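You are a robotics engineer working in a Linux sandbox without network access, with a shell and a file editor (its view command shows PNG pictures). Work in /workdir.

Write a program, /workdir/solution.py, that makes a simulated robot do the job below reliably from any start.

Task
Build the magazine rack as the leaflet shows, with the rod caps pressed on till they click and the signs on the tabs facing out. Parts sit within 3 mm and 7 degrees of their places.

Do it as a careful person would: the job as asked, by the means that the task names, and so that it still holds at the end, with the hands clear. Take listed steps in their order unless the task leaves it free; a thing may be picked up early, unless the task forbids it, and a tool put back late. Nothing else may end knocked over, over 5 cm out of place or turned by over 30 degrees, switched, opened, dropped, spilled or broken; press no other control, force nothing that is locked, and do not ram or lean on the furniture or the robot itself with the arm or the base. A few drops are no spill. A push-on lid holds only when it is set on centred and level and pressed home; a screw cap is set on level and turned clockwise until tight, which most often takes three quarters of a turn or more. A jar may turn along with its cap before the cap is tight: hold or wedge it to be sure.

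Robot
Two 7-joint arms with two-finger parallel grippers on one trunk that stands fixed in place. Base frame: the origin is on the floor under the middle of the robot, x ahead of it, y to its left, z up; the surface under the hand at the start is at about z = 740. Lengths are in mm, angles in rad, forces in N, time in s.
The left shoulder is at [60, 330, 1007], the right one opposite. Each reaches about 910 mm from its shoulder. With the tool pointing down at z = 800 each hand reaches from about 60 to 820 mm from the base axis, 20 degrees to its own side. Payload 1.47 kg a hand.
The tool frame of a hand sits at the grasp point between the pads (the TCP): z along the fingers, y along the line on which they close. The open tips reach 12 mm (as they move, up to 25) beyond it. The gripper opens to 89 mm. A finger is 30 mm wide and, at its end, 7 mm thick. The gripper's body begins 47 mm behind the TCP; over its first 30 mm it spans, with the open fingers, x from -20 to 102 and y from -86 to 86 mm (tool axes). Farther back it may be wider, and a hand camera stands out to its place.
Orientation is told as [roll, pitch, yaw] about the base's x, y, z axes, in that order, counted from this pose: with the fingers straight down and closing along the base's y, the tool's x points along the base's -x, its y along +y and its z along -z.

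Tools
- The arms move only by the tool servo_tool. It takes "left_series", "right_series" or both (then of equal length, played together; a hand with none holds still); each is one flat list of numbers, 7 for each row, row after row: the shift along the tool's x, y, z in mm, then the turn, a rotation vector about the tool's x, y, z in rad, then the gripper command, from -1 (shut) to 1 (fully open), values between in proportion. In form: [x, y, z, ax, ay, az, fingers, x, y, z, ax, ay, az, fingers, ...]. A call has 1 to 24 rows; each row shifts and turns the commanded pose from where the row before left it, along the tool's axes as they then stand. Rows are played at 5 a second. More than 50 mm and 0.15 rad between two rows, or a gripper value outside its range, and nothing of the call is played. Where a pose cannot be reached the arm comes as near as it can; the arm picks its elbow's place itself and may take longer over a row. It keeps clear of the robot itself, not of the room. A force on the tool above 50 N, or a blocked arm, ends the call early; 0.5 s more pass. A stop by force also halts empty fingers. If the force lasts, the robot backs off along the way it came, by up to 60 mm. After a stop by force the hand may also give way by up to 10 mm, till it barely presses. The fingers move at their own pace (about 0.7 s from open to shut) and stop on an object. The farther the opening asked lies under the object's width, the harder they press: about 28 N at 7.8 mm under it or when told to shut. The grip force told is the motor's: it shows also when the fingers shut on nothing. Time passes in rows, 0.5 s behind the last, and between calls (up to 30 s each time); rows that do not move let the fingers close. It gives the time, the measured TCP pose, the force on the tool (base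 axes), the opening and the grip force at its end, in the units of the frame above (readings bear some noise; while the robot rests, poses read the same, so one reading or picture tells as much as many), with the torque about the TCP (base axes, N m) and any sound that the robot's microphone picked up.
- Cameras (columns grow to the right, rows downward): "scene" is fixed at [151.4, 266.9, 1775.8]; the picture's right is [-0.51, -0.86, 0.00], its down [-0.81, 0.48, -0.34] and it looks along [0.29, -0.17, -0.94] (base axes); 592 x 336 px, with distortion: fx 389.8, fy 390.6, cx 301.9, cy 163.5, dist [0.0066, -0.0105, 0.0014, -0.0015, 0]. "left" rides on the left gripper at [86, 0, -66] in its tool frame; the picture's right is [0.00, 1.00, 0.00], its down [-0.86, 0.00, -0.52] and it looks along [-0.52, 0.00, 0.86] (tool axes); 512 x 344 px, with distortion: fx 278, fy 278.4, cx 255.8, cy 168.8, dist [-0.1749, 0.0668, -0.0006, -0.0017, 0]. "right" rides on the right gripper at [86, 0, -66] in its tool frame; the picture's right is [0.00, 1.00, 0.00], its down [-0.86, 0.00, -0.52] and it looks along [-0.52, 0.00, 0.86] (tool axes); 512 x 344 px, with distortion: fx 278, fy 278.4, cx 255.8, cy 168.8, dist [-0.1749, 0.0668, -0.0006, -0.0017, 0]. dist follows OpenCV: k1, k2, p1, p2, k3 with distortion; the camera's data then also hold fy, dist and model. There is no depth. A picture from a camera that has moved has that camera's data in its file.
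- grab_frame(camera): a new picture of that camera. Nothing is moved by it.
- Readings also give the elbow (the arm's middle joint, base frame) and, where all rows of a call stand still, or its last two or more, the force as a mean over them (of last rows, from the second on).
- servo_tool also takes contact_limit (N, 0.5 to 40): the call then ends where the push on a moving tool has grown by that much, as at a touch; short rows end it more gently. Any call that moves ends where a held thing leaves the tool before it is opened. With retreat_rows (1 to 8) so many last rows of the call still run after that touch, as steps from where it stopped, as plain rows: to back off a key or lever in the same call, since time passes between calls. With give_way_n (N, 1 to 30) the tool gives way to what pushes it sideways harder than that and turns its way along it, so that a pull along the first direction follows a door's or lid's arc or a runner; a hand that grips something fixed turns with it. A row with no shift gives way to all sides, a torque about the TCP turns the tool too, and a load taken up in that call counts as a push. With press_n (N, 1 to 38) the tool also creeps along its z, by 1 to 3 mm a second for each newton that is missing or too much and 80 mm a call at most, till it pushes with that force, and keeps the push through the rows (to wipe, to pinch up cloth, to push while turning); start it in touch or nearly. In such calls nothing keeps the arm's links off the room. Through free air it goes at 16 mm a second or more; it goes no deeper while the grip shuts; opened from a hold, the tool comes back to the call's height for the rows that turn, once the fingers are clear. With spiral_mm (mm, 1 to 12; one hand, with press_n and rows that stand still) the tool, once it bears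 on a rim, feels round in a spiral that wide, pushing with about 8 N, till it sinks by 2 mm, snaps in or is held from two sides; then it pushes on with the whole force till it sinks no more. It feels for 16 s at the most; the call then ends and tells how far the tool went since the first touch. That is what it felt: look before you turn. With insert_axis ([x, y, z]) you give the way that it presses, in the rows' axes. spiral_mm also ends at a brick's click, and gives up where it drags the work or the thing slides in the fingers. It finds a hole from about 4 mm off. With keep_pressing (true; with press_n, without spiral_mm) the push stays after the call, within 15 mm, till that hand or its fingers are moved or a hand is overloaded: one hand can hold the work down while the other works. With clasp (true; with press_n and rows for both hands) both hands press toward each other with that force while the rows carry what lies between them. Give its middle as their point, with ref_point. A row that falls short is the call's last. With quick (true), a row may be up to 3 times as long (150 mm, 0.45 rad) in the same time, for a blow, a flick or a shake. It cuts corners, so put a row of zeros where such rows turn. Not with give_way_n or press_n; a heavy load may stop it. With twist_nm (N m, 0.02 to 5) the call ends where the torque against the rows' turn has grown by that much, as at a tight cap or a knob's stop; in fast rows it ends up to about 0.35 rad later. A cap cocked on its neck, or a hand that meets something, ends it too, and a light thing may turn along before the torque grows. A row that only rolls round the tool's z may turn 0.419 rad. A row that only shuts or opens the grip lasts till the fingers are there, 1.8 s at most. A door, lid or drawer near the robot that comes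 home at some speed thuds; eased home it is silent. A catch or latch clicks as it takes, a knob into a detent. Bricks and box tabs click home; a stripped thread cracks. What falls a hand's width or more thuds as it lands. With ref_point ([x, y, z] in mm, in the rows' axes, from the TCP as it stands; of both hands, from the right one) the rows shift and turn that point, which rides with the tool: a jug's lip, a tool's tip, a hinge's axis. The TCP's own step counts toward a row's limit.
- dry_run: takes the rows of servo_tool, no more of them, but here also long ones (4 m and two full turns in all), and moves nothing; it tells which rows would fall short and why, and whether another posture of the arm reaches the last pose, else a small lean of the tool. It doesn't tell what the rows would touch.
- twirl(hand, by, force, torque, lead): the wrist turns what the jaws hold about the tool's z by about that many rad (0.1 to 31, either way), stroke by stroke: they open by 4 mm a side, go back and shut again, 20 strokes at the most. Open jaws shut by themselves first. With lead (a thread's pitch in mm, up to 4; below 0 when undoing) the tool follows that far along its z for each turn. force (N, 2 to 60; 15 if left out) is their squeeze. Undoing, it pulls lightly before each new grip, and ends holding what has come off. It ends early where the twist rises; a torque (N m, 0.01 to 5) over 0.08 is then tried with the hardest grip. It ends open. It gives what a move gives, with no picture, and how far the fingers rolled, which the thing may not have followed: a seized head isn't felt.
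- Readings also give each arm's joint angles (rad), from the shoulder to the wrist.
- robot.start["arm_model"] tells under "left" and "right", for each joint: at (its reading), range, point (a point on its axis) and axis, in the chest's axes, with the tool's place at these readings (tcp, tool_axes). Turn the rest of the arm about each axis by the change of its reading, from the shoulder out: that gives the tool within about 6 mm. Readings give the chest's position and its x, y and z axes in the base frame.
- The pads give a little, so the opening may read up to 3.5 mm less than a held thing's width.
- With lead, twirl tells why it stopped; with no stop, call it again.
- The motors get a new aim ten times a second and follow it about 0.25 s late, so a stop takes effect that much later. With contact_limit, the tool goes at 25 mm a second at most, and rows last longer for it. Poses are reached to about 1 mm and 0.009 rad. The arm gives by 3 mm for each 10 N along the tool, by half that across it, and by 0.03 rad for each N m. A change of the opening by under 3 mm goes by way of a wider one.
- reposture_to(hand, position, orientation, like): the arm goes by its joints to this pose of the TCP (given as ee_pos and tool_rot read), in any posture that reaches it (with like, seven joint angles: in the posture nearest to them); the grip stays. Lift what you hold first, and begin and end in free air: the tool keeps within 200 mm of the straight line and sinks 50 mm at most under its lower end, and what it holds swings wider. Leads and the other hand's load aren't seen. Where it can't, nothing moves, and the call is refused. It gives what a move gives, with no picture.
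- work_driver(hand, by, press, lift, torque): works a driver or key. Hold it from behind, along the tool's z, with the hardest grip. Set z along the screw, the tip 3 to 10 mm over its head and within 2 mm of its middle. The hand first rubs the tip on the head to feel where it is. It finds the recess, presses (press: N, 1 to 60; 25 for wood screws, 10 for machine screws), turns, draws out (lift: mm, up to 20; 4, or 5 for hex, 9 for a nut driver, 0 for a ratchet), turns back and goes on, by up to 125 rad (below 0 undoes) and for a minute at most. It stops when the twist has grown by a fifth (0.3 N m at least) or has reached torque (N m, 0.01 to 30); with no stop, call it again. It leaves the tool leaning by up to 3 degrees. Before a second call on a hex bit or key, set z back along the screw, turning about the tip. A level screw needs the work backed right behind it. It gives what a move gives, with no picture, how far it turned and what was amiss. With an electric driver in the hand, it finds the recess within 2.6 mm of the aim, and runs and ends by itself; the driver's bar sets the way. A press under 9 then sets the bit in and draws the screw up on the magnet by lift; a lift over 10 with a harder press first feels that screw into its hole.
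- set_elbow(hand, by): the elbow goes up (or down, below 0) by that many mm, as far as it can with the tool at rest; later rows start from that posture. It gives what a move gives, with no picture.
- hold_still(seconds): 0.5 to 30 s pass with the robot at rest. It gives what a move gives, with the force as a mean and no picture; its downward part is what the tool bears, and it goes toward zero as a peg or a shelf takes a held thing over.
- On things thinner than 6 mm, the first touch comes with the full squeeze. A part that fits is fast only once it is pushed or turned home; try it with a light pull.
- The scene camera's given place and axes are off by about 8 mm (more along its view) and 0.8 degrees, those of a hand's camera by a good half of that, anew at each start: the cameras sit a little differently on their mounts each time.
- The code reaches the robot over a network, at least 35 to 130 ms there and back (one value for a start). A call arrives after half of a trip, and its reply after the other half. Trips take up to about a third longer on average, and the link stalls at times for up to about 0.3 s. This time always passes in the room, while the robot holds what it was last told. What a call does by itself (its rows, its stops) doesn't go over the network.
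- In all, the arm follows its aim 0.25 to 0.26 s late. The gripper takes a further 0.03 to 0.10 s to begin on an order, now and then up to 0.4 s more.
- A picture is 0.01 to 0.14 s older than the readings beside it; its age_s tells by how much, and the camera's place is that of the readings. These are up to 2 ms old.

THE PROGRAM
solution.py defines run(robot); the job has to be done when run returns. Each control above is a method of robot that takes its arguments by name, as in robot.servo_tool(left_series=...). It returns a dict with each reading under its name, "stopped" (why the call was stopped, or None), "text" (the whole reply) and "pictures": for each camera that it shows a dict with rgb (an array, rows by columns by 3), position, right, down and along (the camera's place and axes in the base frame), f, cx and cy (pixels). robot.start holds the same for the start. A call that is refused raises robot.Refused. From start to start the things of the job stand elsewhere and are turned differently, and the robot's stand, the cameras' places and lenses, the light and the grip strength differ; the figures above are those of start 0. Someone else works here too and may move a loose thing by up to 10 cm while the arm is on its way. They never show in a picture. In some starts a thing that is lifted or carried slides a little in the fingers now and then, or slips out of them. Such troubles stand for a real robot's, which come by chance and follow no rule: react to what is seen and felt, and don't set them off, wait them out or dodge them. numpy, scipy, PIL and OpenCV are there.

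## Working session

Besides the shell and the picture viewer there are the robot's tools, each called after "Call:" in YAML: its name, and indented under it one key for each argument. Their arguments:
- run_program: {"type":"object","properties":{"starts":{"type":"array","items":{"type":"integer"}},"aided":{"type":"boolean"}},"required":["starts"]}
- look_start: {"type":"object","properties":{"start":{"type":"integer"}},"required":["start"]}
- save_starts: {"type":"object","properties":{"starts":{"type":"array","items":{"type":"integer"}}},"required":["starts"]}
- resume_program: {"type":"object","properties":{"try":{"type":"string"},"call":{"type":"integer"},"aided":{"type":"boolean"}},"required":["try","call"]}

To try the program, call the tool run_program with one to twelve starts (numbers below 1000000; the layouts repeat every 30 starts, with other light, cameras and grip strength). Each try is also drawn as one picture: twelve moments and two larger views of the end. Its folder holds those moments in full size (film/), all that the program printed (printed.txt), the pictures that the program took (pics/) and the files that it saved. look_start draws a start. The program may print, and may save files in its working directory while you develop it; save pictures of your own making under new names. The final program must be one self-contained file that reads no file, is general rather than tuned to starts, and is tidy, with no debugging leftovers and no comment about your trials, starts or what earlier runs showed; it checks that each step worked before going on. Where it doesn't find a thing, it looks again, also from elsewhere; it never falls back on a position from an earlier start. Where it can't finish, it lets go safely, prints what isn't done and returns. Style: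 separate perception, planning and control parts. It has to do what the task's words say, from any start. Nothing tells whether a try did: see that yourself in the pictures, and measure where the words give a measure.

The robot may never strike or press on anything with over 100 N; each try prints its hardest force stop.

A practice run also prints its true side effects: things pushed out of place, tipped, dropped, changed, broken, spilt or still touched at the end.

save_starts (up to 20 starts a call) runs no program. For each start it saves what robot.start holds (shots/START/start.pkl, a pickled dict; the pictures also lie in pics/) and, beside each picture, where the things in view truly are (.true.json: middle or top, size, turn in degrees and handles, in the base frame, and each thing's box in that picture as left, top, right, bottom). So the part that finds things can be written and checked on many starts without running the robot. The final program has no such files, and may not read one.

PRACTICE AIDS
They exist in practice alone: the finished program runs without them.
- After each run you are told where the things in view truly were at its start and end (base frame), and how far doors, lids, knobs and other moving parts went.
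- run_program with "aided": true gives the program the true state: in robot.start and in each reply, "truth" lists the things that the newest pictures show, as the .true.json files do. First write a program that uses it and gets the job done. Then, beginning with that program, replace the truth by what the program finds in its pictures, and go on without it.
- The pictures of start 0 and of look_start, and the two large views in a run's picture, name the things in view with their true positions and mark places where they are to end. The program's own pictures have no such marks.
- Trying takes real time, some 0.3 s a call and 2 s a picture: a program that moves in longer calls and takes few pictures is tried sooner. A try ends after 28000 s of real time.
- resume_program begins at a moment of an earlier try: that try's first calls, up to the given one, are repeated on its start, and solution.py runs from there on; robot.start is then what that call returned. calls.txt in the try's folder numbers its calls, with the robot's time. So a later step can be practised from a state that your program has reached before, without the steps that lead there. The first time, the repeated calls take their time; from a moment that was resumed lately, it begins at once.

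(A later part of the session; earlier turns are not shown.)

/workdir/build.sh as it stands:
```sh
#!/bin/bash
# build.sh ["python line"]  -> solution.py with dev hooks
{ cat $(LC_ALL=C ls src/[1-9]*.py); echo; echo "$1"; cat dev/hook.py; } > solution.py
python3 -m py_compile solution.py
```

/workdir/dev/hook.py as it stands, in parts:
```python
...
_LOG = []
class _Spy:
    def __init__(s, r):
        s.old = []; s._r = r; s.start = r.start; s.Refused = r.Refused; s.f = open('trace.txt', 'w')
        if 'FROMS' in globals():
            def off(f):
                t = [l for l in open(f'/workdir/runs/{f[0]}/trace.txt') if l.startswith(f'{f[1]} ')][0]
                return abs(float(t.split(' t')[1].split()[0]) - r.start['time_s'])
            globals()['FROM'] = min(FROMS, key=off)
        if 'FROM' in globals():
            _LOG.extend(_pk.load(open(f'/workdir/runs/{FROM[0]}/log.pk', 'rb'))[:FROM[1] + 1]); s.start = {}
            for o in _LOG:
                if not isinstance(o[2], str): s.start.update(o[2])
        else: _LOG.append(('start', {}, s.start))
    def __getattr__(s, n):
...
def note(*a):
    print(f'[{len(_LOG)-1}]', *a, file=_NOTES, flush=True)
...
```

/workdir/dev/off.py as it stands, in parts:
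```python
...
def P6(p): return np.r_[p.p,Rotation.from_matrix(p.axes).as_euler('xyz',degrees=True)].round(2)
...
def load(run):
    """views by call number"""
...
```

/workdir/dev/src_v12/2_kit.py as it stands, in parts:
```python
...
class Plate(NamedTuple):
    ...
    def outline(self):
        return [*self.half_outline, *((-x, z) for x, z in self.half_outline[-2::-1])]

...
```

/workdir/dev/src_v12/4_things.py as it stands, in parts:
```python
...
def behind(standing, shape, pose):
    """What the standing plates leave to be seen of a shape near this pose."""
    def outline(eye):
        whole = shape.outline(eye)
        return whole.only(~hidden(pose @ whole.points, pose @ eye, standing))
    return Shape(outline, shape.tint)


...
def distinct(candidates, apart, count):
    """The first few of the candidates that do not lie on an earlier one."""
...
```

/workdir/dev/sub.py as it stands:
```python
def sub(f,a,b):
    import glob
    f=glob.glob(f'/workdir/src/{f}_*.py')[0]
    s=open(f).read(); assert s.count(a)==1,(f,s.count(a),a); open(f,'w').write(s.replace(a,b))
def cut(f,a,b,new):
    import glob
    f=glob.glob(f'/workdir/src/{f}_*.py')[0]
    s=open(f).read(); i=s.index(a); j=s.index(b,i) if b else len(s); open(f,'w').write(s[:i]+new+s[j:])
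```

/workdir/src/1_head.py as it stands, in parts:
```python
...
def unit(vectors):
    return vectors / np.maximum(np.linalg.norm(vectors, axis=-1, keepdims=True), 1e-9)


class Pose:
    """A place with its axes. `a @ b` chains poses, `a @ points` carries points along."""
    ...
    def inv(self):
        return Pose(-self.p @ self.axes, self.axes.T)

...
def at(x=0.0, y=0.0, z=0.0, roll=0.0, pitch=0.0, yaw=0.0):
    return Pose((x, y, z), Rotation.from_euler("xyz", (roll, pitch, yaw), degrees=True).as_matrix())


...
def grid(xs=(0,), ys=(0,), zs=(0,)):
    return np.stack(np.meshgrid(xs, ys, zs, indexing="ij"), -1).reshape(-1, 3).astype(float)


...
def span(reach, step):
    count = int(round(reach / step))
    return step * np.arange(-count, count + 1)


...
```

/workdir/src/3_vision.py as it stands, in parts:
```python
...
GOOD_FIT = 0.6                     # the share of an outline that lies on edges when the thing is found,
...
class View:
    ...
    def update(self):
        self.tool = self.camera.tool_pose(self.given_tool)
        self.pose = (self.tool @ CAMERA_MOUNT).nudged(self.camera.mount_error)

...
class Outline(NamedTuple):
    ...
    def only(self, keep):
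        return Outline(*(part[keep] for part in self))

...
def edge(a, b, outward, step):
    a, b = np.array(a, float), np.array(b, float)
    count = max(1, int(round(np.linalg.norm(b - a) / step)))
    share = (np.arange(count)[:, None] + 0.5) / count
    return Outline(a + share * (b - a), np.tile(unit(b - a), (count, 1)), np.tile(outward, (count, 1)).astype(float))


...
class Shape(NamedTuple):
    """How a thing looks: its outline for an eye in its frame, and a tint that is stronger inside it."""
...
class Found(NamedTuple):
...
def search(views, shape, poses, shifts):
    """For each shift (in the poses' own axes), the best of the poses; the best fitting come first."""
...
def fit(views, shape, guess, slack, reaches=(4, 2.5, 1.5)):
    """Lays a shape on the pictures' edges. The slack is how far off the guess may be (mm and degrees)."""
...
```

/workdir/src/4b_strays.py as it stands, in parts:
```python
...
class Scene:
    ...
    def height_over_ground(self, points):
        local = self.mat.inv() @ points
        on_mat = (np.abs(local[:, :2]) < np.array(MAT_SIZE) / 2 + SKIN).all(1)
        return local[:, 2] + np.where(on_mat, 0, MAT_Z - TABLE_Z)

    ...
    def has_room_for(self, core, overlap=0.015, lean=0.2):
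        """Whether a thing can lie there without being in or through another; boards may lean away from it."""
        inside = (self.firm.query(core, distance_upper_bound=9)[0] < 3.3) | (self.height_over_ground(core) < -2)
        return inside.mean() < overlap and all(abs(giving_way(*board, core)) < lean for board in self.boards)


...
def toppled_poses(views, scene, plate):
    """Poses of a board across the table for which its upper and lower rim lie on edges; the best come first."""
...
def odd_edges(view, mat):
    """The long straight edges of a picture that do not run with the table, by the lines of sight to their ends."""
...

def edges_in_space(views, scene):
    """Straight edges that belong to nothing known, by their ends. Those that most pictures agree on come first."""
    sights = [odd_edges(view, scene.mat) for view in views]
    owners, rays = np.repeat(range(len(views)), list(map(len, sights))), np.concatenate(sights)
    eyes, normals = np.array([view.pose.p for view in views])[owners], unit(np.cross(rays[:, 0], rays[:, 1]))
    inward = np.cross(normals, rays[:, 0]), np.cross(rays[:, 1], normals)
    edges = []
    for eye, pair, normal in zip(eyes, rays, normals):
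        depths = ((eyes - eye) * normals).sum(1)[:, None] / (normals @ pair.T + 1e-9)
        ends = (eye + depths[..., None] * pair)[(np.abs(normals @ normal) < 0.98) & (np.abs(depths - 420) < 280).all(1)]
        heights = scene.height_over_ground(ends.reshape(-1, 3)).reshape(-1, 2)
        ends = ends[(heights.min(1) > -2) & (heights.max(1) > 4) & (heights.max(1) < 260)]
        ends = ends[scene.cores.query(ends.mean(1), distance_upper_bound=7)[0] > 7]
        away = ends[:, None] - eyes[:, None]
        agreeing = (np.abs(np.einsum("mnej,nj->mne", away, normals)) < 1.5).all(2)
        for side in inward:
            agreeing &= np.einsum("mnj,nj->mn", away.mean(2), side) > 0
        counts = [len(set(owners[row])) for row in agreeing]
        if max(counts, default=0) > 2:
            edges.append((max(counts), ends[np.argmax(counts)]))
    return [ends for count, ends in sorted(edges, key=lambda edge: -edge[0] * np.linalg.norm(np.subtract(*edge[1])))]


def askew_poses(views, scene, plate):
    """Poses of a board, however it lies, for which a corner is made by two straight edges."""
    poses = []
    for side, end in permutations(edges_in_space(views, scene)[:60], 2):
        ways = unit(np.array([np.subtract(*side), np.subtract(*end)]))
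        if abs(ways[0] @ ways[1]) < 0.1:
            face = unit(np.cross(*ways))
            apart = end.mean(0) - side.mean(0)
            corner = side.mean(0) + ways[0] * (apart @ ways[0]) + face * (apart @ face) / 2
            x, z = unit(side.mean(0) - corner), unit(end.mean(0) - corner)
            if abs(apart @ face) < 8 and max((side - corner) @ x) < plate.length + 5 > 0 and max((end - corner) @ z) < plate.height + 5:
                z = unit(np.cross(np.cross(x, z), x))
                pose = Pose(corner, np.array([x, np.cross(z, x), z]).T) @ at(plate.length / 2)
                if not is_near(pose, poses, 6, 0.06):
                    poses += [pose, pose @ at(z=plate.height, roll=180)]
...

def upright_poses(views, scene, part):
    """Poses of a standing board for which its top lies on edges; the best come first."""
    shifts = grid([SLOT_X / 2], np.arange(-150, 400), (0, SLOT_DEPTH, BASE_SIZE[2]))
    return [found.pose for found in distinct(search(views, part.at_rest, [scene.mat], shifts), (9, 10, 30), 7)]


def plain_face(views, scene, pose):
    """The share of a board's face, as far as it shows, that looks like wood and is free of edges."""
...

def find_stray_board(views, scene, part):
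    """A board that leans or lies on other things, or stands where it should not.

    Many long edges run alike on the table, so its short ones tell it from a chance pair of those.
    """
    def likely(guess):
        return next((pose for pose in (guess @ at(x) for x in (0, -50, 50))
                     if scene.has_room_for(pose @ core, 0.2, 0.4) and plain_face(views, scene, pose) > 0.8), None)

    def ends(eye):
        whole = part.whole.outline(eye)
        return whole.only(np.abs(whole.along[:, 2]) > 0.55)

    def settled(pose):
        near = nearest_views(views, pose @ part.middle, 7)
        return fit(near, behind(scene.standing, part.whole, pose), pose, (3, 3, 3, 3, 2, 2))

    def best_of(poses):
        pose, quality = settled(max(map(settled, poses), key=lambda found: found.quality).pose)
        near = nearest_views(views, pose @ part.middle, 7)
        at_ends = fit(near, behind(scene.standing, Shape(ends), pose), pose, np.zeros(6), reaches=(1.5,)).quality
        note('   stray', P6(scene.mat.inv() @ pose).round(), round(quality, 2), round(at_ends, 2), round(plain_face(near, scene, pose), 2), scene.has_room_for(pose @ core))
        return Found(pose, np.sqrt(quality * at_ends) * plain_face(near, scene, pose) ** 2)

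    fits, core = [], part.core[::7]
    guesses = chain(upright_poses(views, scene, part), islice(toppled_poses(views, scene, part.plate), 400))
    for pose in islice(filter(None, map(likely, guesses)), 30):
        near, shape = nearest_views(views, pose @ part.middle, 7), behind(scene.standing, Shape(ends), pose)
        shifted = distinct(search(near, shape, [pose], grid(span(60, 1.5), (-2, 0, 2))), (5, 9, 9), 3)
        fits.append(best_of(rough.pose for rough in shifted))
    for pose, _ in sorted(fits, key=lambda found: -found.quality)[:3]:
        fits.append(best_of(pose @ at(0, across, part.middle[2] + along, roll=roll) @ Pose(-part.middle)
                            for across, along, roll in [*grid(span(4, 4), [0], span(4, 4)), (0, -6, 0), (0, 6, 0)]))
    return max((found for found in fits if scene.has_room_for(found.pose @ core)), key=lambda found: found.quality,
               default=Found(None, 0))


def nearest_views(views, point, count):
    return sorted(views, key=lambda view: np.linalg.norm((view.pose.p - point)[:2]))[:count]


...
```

```bash
cd /workdir && cat > /tmp/e.py <<'E'
exec(open('dev/sub.py').read())
cut('4b','def edges_in_space','def upright_poses','''def edges_in_space(views, scene):
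    """Odd edges that three or more pictures agree on and that belong to nothing known, by their ends."""
    sights = [odd_edges(view, scene.mat) for view in views]
    owners, rays = np.repeat(range(len(views)), list(map(len, sights))), np.concatenate(sights)
    eyes, normals = np.array([view.pose.p for view in views])[owners], unit(np.cross(rays[:, 0], rays[:, 1]))
    edges = []
    for eye, pair, normal in zip(eyes, rays, normals):
        depths = ((eyes - eye) * normals).sum(1)[:, None] / (normals @ pair.T + 1e-9)
        crossing = (np.abs(normals @ normal) < 0.98) & ((140 < depths) & (depths < 700)).all(1)
        ends = eye + depths[crossing, :, None] * pair
        heights = scene.height_over_ground(ends.reshape(-1, 3)).reshape(-1, 2)
        ends = ends[((-2 < heights) & (heights < 260)).all(1) & (scene.cores.query(ends.mean(1))[0] > 7)]
        away = ends[:, None] - eyes[:, None]
        agreeing = (np.abs(np.einsum("mnej,nj->mne", away, normals)) < 1.5).all(2)
        for inward in (np.cross(normals, rays[:, 0]), np.cross(rays[:, 1], normals)):
            agreeing &= np.einsum("mnj,nj->mn", away.mean(2), inward) > 0
        counts = [len(set(owners[row])) for row in agreeing]
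        if max(counts, default=0) > 2:
            edges.append((max(counts), ends[np.argmax(counts)]))
    return [ends for _, ends in sorted(edges, key=lambda edge: -edge[0] * np.linalg.norm(np.subtract(*edge[1])))]


def askew_poses(views, scene, plate):
    """Poses of a board, however it lies, for which two odd edges make one of its corners."""
    for rim, end in permutations(edges_in_space(views, scene)[:60], 2):
        along, across, apart = unit(rim[1] - rim[0]), unit(end[1] - end[0]), end.mean(0) - rim.mean(0)
        face = unit(np.cross(along, across))
        if abs(along @ across) < 0.1 and abs(apart @ face) < 8:
            corner = rim.mean(0) + along * (apart @ along)
            x = unit(rim.mean(0) - corner)
            z = np.cross(face, x) * np.sign(np.cross(face, x) @ apart)
            if max((rim - corner) @ x) < plate.length + 5 and max((end - corner) @ z) < plate.height + 5:
                pose = Pose(corner, np.array([x, np.cross(z, x), z]).T) @ at(plate.length / 2)
                yield from (pose, pose @ at(z=plate.height, roll=180))


''')
cut('4b','def find_stray_board','def nearest_views','''def find_stray_board(views, scene, part):
    """A board that leans or lies on other things, or stands where it should not.

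    Many long edges run alike on the table, so its short ones tell it from a chance pair of those.
    """
    def is_likely(pose):
        return scene.has_room_for(pose @ core, 0.2, 0.4) and plain_face(views, scene, pose) > 0.8

    def likely_near(guess):
        return next(filter(is_likely, (guess @ at(x) for x in (0, -50, 50))), None)

    def ends(eye):
        whole = part.whole.outline(eye)
        return whole.only(np.abs(whole.along[:, 2]) > 0.55)

    def settled(pose):
        near = nearest_views(views, pose @ part.middle, 7)
        return fit(near, behind(scene.standing, part.whole, pose), pose, (3, 3, 3, 3, 2, 2))

    def best_of(poses):
        pose, quality = settled(max(map(settled, poses), key=lambda found: found.quality).pose)
        near = nearest_views(views, pose @ part.middle, 7)
        at_ends = fit(near, behind(scene.standing, Shape(ends), pose), pose, np.zeros(6), reaches=(1.5,)).quality
        note('   stray', P6(scene.mat.inv() @ pose).round(), round(quality, 2), round(at_ends, 2), round(plain_face(near, scene, pose), 2), scene.has_room_for(pose @ core))
        return Found(pose, np.sqrt(quality * at_ends) * plain_face(near, scene, pose) ** 2)

    def best():
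        return max((found for found in fits if scene.has_room_for(found.pose @ core)), key=lambda found: found.quality,
                   default=Found(None, 0))

    fits, core = [], part.core[::7]
    guesses = chain(upright_poses(views, scene, part), islice(toppled_poses(views, scene, part.plate), 400))
    for pose in islice(filter(None, map(likely_near, guesses)), 30):
        near, shape = nearest_views(views, pose @ part.middle, 7), behind(scene.standing, Shape(ends), pose)
        shifted = distinct(search(near, shape, [pose], grid(span(60, 1.5), (-2, 0, 2))), (5, 9, 9), 3)
        fits.append(best_of(rough.pose for rough in shifted))
    for pose, _ in sorted(fits, key=lambda found: -found.quality)[:3]:
        fits.append(best_of(pose @ at(0, across, part.middle[2] + along, roll=roll) @ Pose(-part.middle)
                            for across, along, roll in [*grid(span(4, 4), [0], span(4, 4)), (0, -6, 0), (0, 6, 0)]))
    if best().quality < GOOD_FIT:
        fits += [best_of([pose]) for pose in islice(filter(is_likely, askew_poses(views, scene, part.plate)), 30)]
    return best()


''')
E
python3 /tmp/e.py; timeout 550 python3 -W ignore dev/ts.py -v -p '064_start52_191' '064_start52_228' | grep -v "fork\|False" | awk '/stray/{ if ($(NF-3)>0.55) print; next} {print}' | cut -c1-170
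```

```text
064_start52_191 divider 3 38s lack 0 div[-117, 110, 72, -63, -34, -132]
     1.6 right grasp [130.   0.  65.  -0.  90.   0.] open 22 axis [ 0.56  0.61 -0.56] at [-136.    3.  169.] 14.7s
     1.6 right grasp [130.   0.  45. 180. -90.   0.] open 22 axis [ 0.56  0.61 -0.56] at [-152.   11.  162.] 15.2s
     2.2 right grasp [130.   0.  45. 180. -90.   0.] open 26 axis [ 0.55  0.46 -0.7 ] at [-152.   14.  164.] 15.7s
     2.2 right grasp [133.   0.  69.   0.  65.   0.] open 22 axis [ 0.16  0.73 -0.67] at [-134.   -0.  172.] 16.0s
   stray [ -13.   58.  118.  117.  -34. -132.] 0.73 0.61 0.99 True
   stray [-117.  110.   72.  -63.  -34. -132.] 0.85 0.84 0.99 True
   stray [ -13.   58.  118.  117.  -34. -132.] 0.73 0.6 0.99 True
   stray [-117.  110.   72.  -63.  -34. -132.] 0.85 0.84 0.99 True
   stray [ -13.   58.  118.  117.  -34. -132.] 0.73 0.6 0.99 True
   stray [-117.  110.   72.  -63.  -34. -132.] 0.85 0.84 0.99 True
   stray [ -13.   58.  118.  117.  -34. -132.] 0.73 0.61 0.99 True
   stray [-117.  110.   72.  -63.  -34. -132.] 0.85 0.84 0.99 True
   stray [ -13.   58.  118.  117.  -34. -132.] 0.73 0.6 0.99 True
   stray [-117.  110.   72.  -63.  -34. -132.] 0.85 0.84 0.99 True
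   stray [ -13.   58.  118. -117.   34.   48.] 0.73 0.6 0.99 True
   stray [-117.  110.   72.   63.   34.   48.] 0.85 0.84 0.99 True
   stray [ -13.   58.  118.  117.  -34. -132.] 0.73 0.6 0.99 True
   stray [-117.  110.   72.  -63.  -34. -132.] 0.85 0.84 0.99 True
   stray [ -13.   58.  118. -117.   34.   48.] 0.73 0.6 0.99 True
   stray [-117.  110.   72.   63.   34.   48.] 0.85 0.84 0.99 True
   stray [ -13.   58.  118. -117.   34.   48.] 0.73 0.61 0.99 True
   stray [-117.  110.   72.   63.   34.   48.] 0.85 0.84 0.99 True
   stray [-117.  110.   72.  -63.  -34. -132.] 0.85 0.84 0.99 True
   stray [ -13.   58.  118.  117.  -34. -132.] 0.73 0.6 0.99 True
   stray [-117.  110.   72.  -63.  -34. -132.] 0.85 0.84 0.99 True
   stray [ -13.   58.  118.  117.  -34. -132.] 0.73 0.6 0.99 True
   stray [-117.  110.   72.  -63.  -34. -132.] 0.85 0.84 0.99 True
   stray [ -13.   58.  118.  117.  -34. -132.] 0.73 0.61 0.99 True
   stray [-117.  110.   72.  -63.  -34. -132.] 0.85 0.83 0.99 True
   stray [ -13.   58.  118.  117.  -34. -132.] 0.73 0.6 0.99 True
   stray [-117.  110.   72.  -63.  -34. -132.] 0.85 0.84 0.99 True
   stray [ -13.   58.  118.  117.  -34. -132.] 0.73 0.6 0.99 True
   stray [-117.  110.   72.   63.   34.   48.] 0.85 0.84 0.99 True
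   stray [ -13.   58.  118. -117.   34.   48.] 0.73 0.61 0.99 True
   option 5.4
   option 5.4
   option 5.5
   option 5.5
   option 5.5
   option 5.5
   option 5.5
   option 5.5
   option 5.5
   option 5.5
   option 5.5
   option 5.5
   option 5.5
   option 5.5
   option 5.5
   option 5.5
   option 5.5
   option 5.6
   option 5.6
   option 5.6
   option 5.6
   option 5.6
   option 5.6
   option 5.6
   option 5.6
   option 5.6
   option 5.6
   option 5.6
   option 5.7
   option 5.7
   option 5.7
   option 5.7
   option 5.7
   option 5.7
   option 5.7
   option 5.7
   option 5.8
   option 5.8
   option 5.8
   option 5.8
   option 5.8
   option 5.8
   option 5.8
   option 5.8
   option 5.9
   option 6.0
   option 6.0
   option 6.0
   option 6.0
   option 6.0
   option 6.0
   option 6.0
   option 6.0
   option 6.0
   option 6.0
   option 6.0
   option 6.1
   option 6.1
   option 6.1
   option 6.1
064_start52_228 divider 3 42s lack 0 div[-117, 110, 71, -63, -34, -133]
     1.6 right grasp [130.   0.  65.  -0.  90.   0.] open 22 axis [ 0.56  0.61 -0.56] at [-136.    4.  169.] 15.2s
     1.6 right grasp [130.   0.  45. 180. -90.   0.] open 22 axis [ 0.56  0.61 -0.56] at [-153.   12.  162.] 15.6s
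     1.7 right grasp [130.   0. 105.  -0.  90.   0.] open 22 axis [ 0.56  0.61 -0.56] at [-103.  -13.  184.] 15.9s
     2.2 right grasp [130.   0.  45. 180. -90.   0.] open 26 axis [ 0.55  0.45 -0.7 ] at [-152.   15.  164.] 16.2s
   stray [ 13. -43.  17. -20.   0.  -0.] 0.57 0.23 0.83 True
   stray [ 13. -43.  18. -20.   0.   0.] 0.57 0.22 0.83 True
   stray [ 13. -43.  17. -20.   0.  -0.] 0.6 0.25 0.82 True
   stray [ -13.   59.  118.  117.  -34. -132.] 0.68 0.57 0.99 True
   stray [-117.  110.   71.  -63.  -34. -133.] 0.81 0.8 0.99 True
   stray [ -13.   59.  118.  117.  -34. -132.] 0.68 0.57 0.99 True
   stray [-117.  110.   71.  -63.  -34. -133.] 0.81 0.8 0.99 True
   stray [ -13.   59.  118.  117.  -34. -132.] 0.68 0.57 0.99 True
   stray [-117.  110.   71.  -63.  -34. -133.] 0.81 0.8 0.99 True
   stray [ -13.   59.  118.  117.  -34. -132.] 0.68 0.57 0.99 True
   stray [-117.  110.   71.  -63.  -34. -133.] 0.81 0.8 0.99 True
   stray [ -13.   59.  118.  117.  -34. -132.] 0.68 0.57 0.99 True
   stray [-117.  110.   71.  -63.  -34. -133.] 0.81 0.8 0.99 True
   stray [ -13.   59.  118.  117.  -34. -132.] 0.68 0.57 0.99 True
   stray [-117.  110.   71.  -63.  -34. -133.] 0.81 0.8 0.99 True
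   stray [ -13.   59.  118.  117.  -34. -132.] 0.68 0.57 0.99 True
   stray [-117.  110.   71.  -63.  -34. -133.] 0.81 0.8 0.99 True
   stray [ -13.   59.  118.  117.  -34. -132.] 0.68 0.57 0.99 True
   stray [-117.  110.   71.  -63.  -34. -133.] 0.81 0.8 0.99 True
   stray [ -13.   59.  118.  117.  -34. -132.] 0.68 0.57 0.99 True
   stray [-117.  110.   71.  -63.  -34. -133.] 0.81 0.8 0.99 True
   stray [ -13.   59.  118.  117.  -34. -132.] 0.68 0.57 0.99 True
   stray [-117.  110.   71.  -63.  -34. -133.] 0.81 0.8 0.99 True
   stray [ -13.   59.  118.  117.  -34. -132.] 0.68 0.57 0.99 True
   stray [-117.  110.   71.  -63.  -34. -133.] 0.81 0.8 0.99 True
   stray [ -13.   59.  118.  117.  -34. -132.] 0.68 0.57 0.99 True
   stray [-117.  110.   71.  -63.  -34. -133.] 0.81 0.8 0.99 True
   stray [ -13.   59.  118.  117.  -34. -132.] 0.68 0.57 0.99 True
   stray [-117.  110.   71.  -63.  -34. -133.] 0.81 0.8 0.99 True
   stray [ -13.   59.  118.  117.  -34. -132.] 0.68 0.57 0.99 True
   stray [-117.  110.   71.  -63.  -34. -133.] 0.81 0.8 0.99 True
   option 5.4
   option 5.4
   option 5.5
   option 5.5
   option 5.5
   option 5.5
   option 5.5
   option 5.5
   option 5.5
   option 5.5
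   option 5.5
   option 5.5
   option 5.5
   option 5.5
   option 5.5
   option 5.5
   option 5.5
   option 5.6
   option 5.6
   option 5.6
   option 5.6
   option 5.6
   option 5.6
   option 5.6
   option 5.6
   option 5.6
   option 5.6
   option 5.6
   option 5.6
   option 5.7
   option 5.7
   option 5.7
   option 5.7
   option 5.7
   option 5.7
   option 5.7
   option 5.7
   option 5.8
   option 5.8
   option 5.8
   option 5.8
   option 5.8
   option 5.8
   option 5.8
   option 5.9
   option 6.0
   option 6.0
   option 6.0
   option 6.0
   option 6.0
   option 6.0
   option 6.0
   option 6.0
   option 6.0
   option 6.0
   option 6.0
   option 6.1
   option 6.1
   option 6.1
   option 6.1
```

```bash
cd /workdir && python3 - <<'E'
import pickle
log=pickle.load(open('runs/063_start1/log.pk','rb'))
print(sorted(log[-1][2].keys()))
E
python3 - <<'E'
s=open('/workdir/dev/hook.py').read()
old="""                if not isinstance(o[2], str): s.start.update(o[2])
"""
if 'hold_still' not in s:
    s=s.replace(old,old+"""            if 'SYNTH' in globals():
                s.start.update(r.servo_tool(left_series=[0,0,0,0,0,0,1], right_series=[0,0,0,0,0,0,1])); _LOG[-1] = ('hold_still', {}, dict(s.start))
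""")
open('/workdir/dev/hook.py','w').write(s)
E
./build.sh "import warnings; warnings.filterwarnings('ignore','Gimbal'); SYNTH=1; FROM=('064_start52',156,'divider 3',1); ONLY=('base','divider','end board')"
```

```text
['chest axes', 'chest position', 'left_ee_pos', 'left_elbow', 'left_finger_force', 'left_finger_gap', 'left_joint angles', 'left_mean force', 'left_tool_rot', 'left_torque', 'left_wrist_force', 'pictures', "right joints allow a turn about the tool's z of", 'right_ee_pos', 'right_elbow', 'right_finger_force', 'right_finger_gap', 'right_joint angles', 'right_mean force', 'right_tool_rot', 'right_torque', 'right_wrist_force', 'stopped', 'text', 'time_s']
```

Call:
resume_program:
  try: "064_start52"
  call: 155

```text
start 52: the program ran to its end; ended at 584 s after 198 calls; force stops 0; side effects: none; picture: runs/065_start52/film.png
truly, at the start (base frame, mm): end board middle [415.0, 417.0, 829.0], turned -90.0 degrees; divider middle [415.0, 465.0, 811.0], turned -90.0 degrees; divider middle [415.0, 369.0, 811.0], turned -90.0 degrees; divider middle [415.0, 273.0, 811.0], turned -90.0 degrees; end board middle [415.0, 321.0, 829.0], turned -90.0 degrees; tie rod middle [465.0, -155.0, 767.0], turned 0.0 degrees; tie rod middle [535.0, -155.0, 767.0], turned 0.0 degrees; season tab middle [305.0, -181.0, 769.0], turned -90.0 degrees; season tab middle [305.0, -55.0, 769.0], turned -90.0 degrees; season tab middle [305.0, -244.0, 769.0], turned -90.0 degrees; season tab middle [305.0, -118.0, 769.0], turned -90.0 degrees; rod cap middle [390.0, -109.0, 760.0], turned -90.0 degrees; rod cap middle [390.0, -189.0, 760.0], turned -90.0 degrees; rack base middle [415.0, 110.0, 759.0], turned -90.0 degrees; rack project board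 middle [415.0, 110.0, 754.0], turned -90.0 degrees; rack leaflet middle [737.0, 204.0, 873.0], turned -87.0 degrees
truly, at the end (base frame, mm): end board middle [426.0, 194.0, 839.0], turned -90.0 degrees; divider middle [426.0, 68.0, 821.0], turned 90.0 degrees; divider middle [426.0, 110.0, 821.0], turned -90.0 degrees; divider middle [426.0, 148.0, 822.0], turned -90.0 degrees; end board middle [426.0, 26.0, 839.0], turned -90.0 degrees; tie rod middle [465.0, -155.0, 767.0], turned 0.0 degrees; tie rod middle [535.0, -155.0, 767.0], turned 0.0 degrees; season tab middle [305.0, -181.0, 769.0], turned -90.0 degrees; season tab middle [305.0, -55.0, 769.0], turned -90.0 degrees; season tab middle [305.0, -244.0, 769.0], turned -90.0 degrees; season tab middle [305.0, -118.0, 769.0], turned -90.0 degrees; rod cap middle [390.0, -189.0, 760.0], turned -90.0 degrees; rack base middle [415.0, 110.0, 759.0], turned -90.0 degrees; rack project board middle [415.0, 110.0, 754.0], turned -90.0 degrees; rack leaflet middle [737.0, 204.0, 873.0], turned -87.0 degrees
Looking again, since resumed.
The rack is built.
```

```bash
cd /workdir; grep -v "fork\|cand\|option\|  stray\|peck\|wall\|level" runs/065_start52/notes.txt | cut -c1-190 | head -50
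```

```text
[156] ===== divider 3
[156] Looking again, since resumed
[195] survey base [ 0.07 -0.2   0.05] 0.77
[195] strays [('divider', [-116.85, 109.9, 71.57, -63.12, -33.94, -132.52])]
[197] pick right grasp [130.   0.  65.  -0.  90.   0.] open 22 scoop 0 axis [ 0.56  0.61 -0.56] at [-136.    3.  169.]
[205] pick in False [ 0.01 -0.28 -0.27 -0.11  0.1  -0.11] [0.8, 0.5, -0.1]
[208] pick shut 6.3 [0.2, 1.0, -0.6]
[209] pick lifted 30 False 6.3 [-0.1, 0.1, -1.2] [-0.11, 0.05, 0.0]
[211] handover right 0 [  0.    0.  132.5   0.    0.  180. ] [ 400.   -160.68 1166.46   -0.     45.    -90.  ] [ 400.    -20.4  1121.64    0.     45.     90.  ]
[216]    carried [-0.44 -0.18 -0.29 -0.04 -0.46 -0.37] 0.88 [-0.44 -0.18 -0.29 -0.04 -0.46 -0.37] 0.88
[216] held [-0.44 -0.18 -0.29 -0.04 -0.46 -0.37] 0.88
[222] taken False [ 0.19  0.24 -0.61  0.06  0.01 -0.1 ] 6.1 [1.0, -0.4, -0.5] [-0.01, 0.06, 0.11]
[230] base [-0.07  0.6   0.02] 1.0
[230]    carried [-4.38  0.09 -1.81 -0.38  2.2  -0.02] 0.89 [-4.4   0.1  -1.82 -0.38  2.22 -0.01] 0.89
[230] held [-4.38  0.09 -1.81 -0.38  2.2  -0.02] 0.89
[236] afresh [ 0.71 -0.    0.26  0.    0.09  0.  ] 5.9
[251] seated [  0.48   0.05 -10.48   0.06   0.     0.04] [0.6, 0.1, -0.3] [-0.02, 0.0, -0.01]
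[254] ===== end board 1
[264] close end board [ -0.88 211.15 -20.27  -0.     0.    -0.1 ] 0.79
[268] grip 0 6.0 [ 0.29  0.26  0.33  0.06  0.09 -0.21]
[272] base [-0.11  0.76  0.08] 1.0
[272]    carried [ 1.91 -0.13 -9.19 -0.09 -0.04  0.02] 0.83 [ 1.9  -0.06 -9.27 -0.1  -0.04  0.02] 0.81
[272] held [ 1.91 -0.13 -9.19 -0.09 -0.04  0.02] 0.83
[278] afresh [-0.22  0.    0.4  -0.   -0.03  0.  ] 5.7
[300] base [-0.18  0.2  -0.1 ] 1.0
[300]    carried [-1.01 -0.01  1.4   0.08  0.69 -0.04] 0.83 [-1.07 -0.01  1.55  0.02  0.73 -0.04] 0.83
[300] held [-1.01 -0.01  1.4   0.08  0.69 -0.04] 0.83
[309] seated [ 0.9  -0.62 -8.77  0.06 -0.22  0.03] [2.0, 0.0, 0.4] [0.01, -0.06, -0.02]
[312] ===== end board 2
[315] close end board [  0.05 306.1  -19.95   0.     0.    -0.18] 0.87
[319] grip 0 6.1 [-0.7   0.06  0.35  0.34 -0.14 -0.08]
[323] base [-0.5   0.16 -0.11] 1.0
[323]    carried [ 0.5  -0.05  0.97  0.11  0.27  0.01] 0.88 [ 0.48 -0.06  0.97  0.11  0.28  0.01] 0.88
[323] held [ 0.5  -0.05  0.97  0.11  0.27  0.01] 0.88
[346] seated [  0.39   0.45 -10.84  -0.06   0.04  -0.16] [0.6, 0.3, 0.5] [0.02, 0.06, -0.02]
```

```bash
cd /workdir && cp -r src dev/src_v13 && python3 dev/final.py && cat > dev/ends.py <<'E'
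import cv2,glob,sys,numpy as np,os
ims=[]
for d in sorted(glob.glob(f'/workdir/runs/{sys.argv[1]}_start*')):
    fs=sorted(glob.glob(d+'/film/*.png')); im=cv2.imread(fs[-1])
    ps=sorted([f for f in glob.glob(d+'/pics/*.png')],key=lambda f:int(os.path.basename(f).split('_')[0]))
    a=cv2.resize(im,(500,284)); b=cv2.resize(cv2.imread(ps[-1]),(423,284))
    x=np.hstack([a,b]); x=(255*(x/255)**.65).astype(np.uint8); cv2.putText(x,d.split('_')[-1],(4,30),0,.6,(0,255,255),2); ims.append(x)
while len(ims)%2: ims.append(ims[0]*0)
cv2.imwrite('/tmp/a.png',np.vstack([np.hstack(ims[k:k+2]) for k in range(0,len(ims),2)]))
E
python3 dev/ends.py 064
```

```text
used once: [] | leftovers: [] 2728 lines
```

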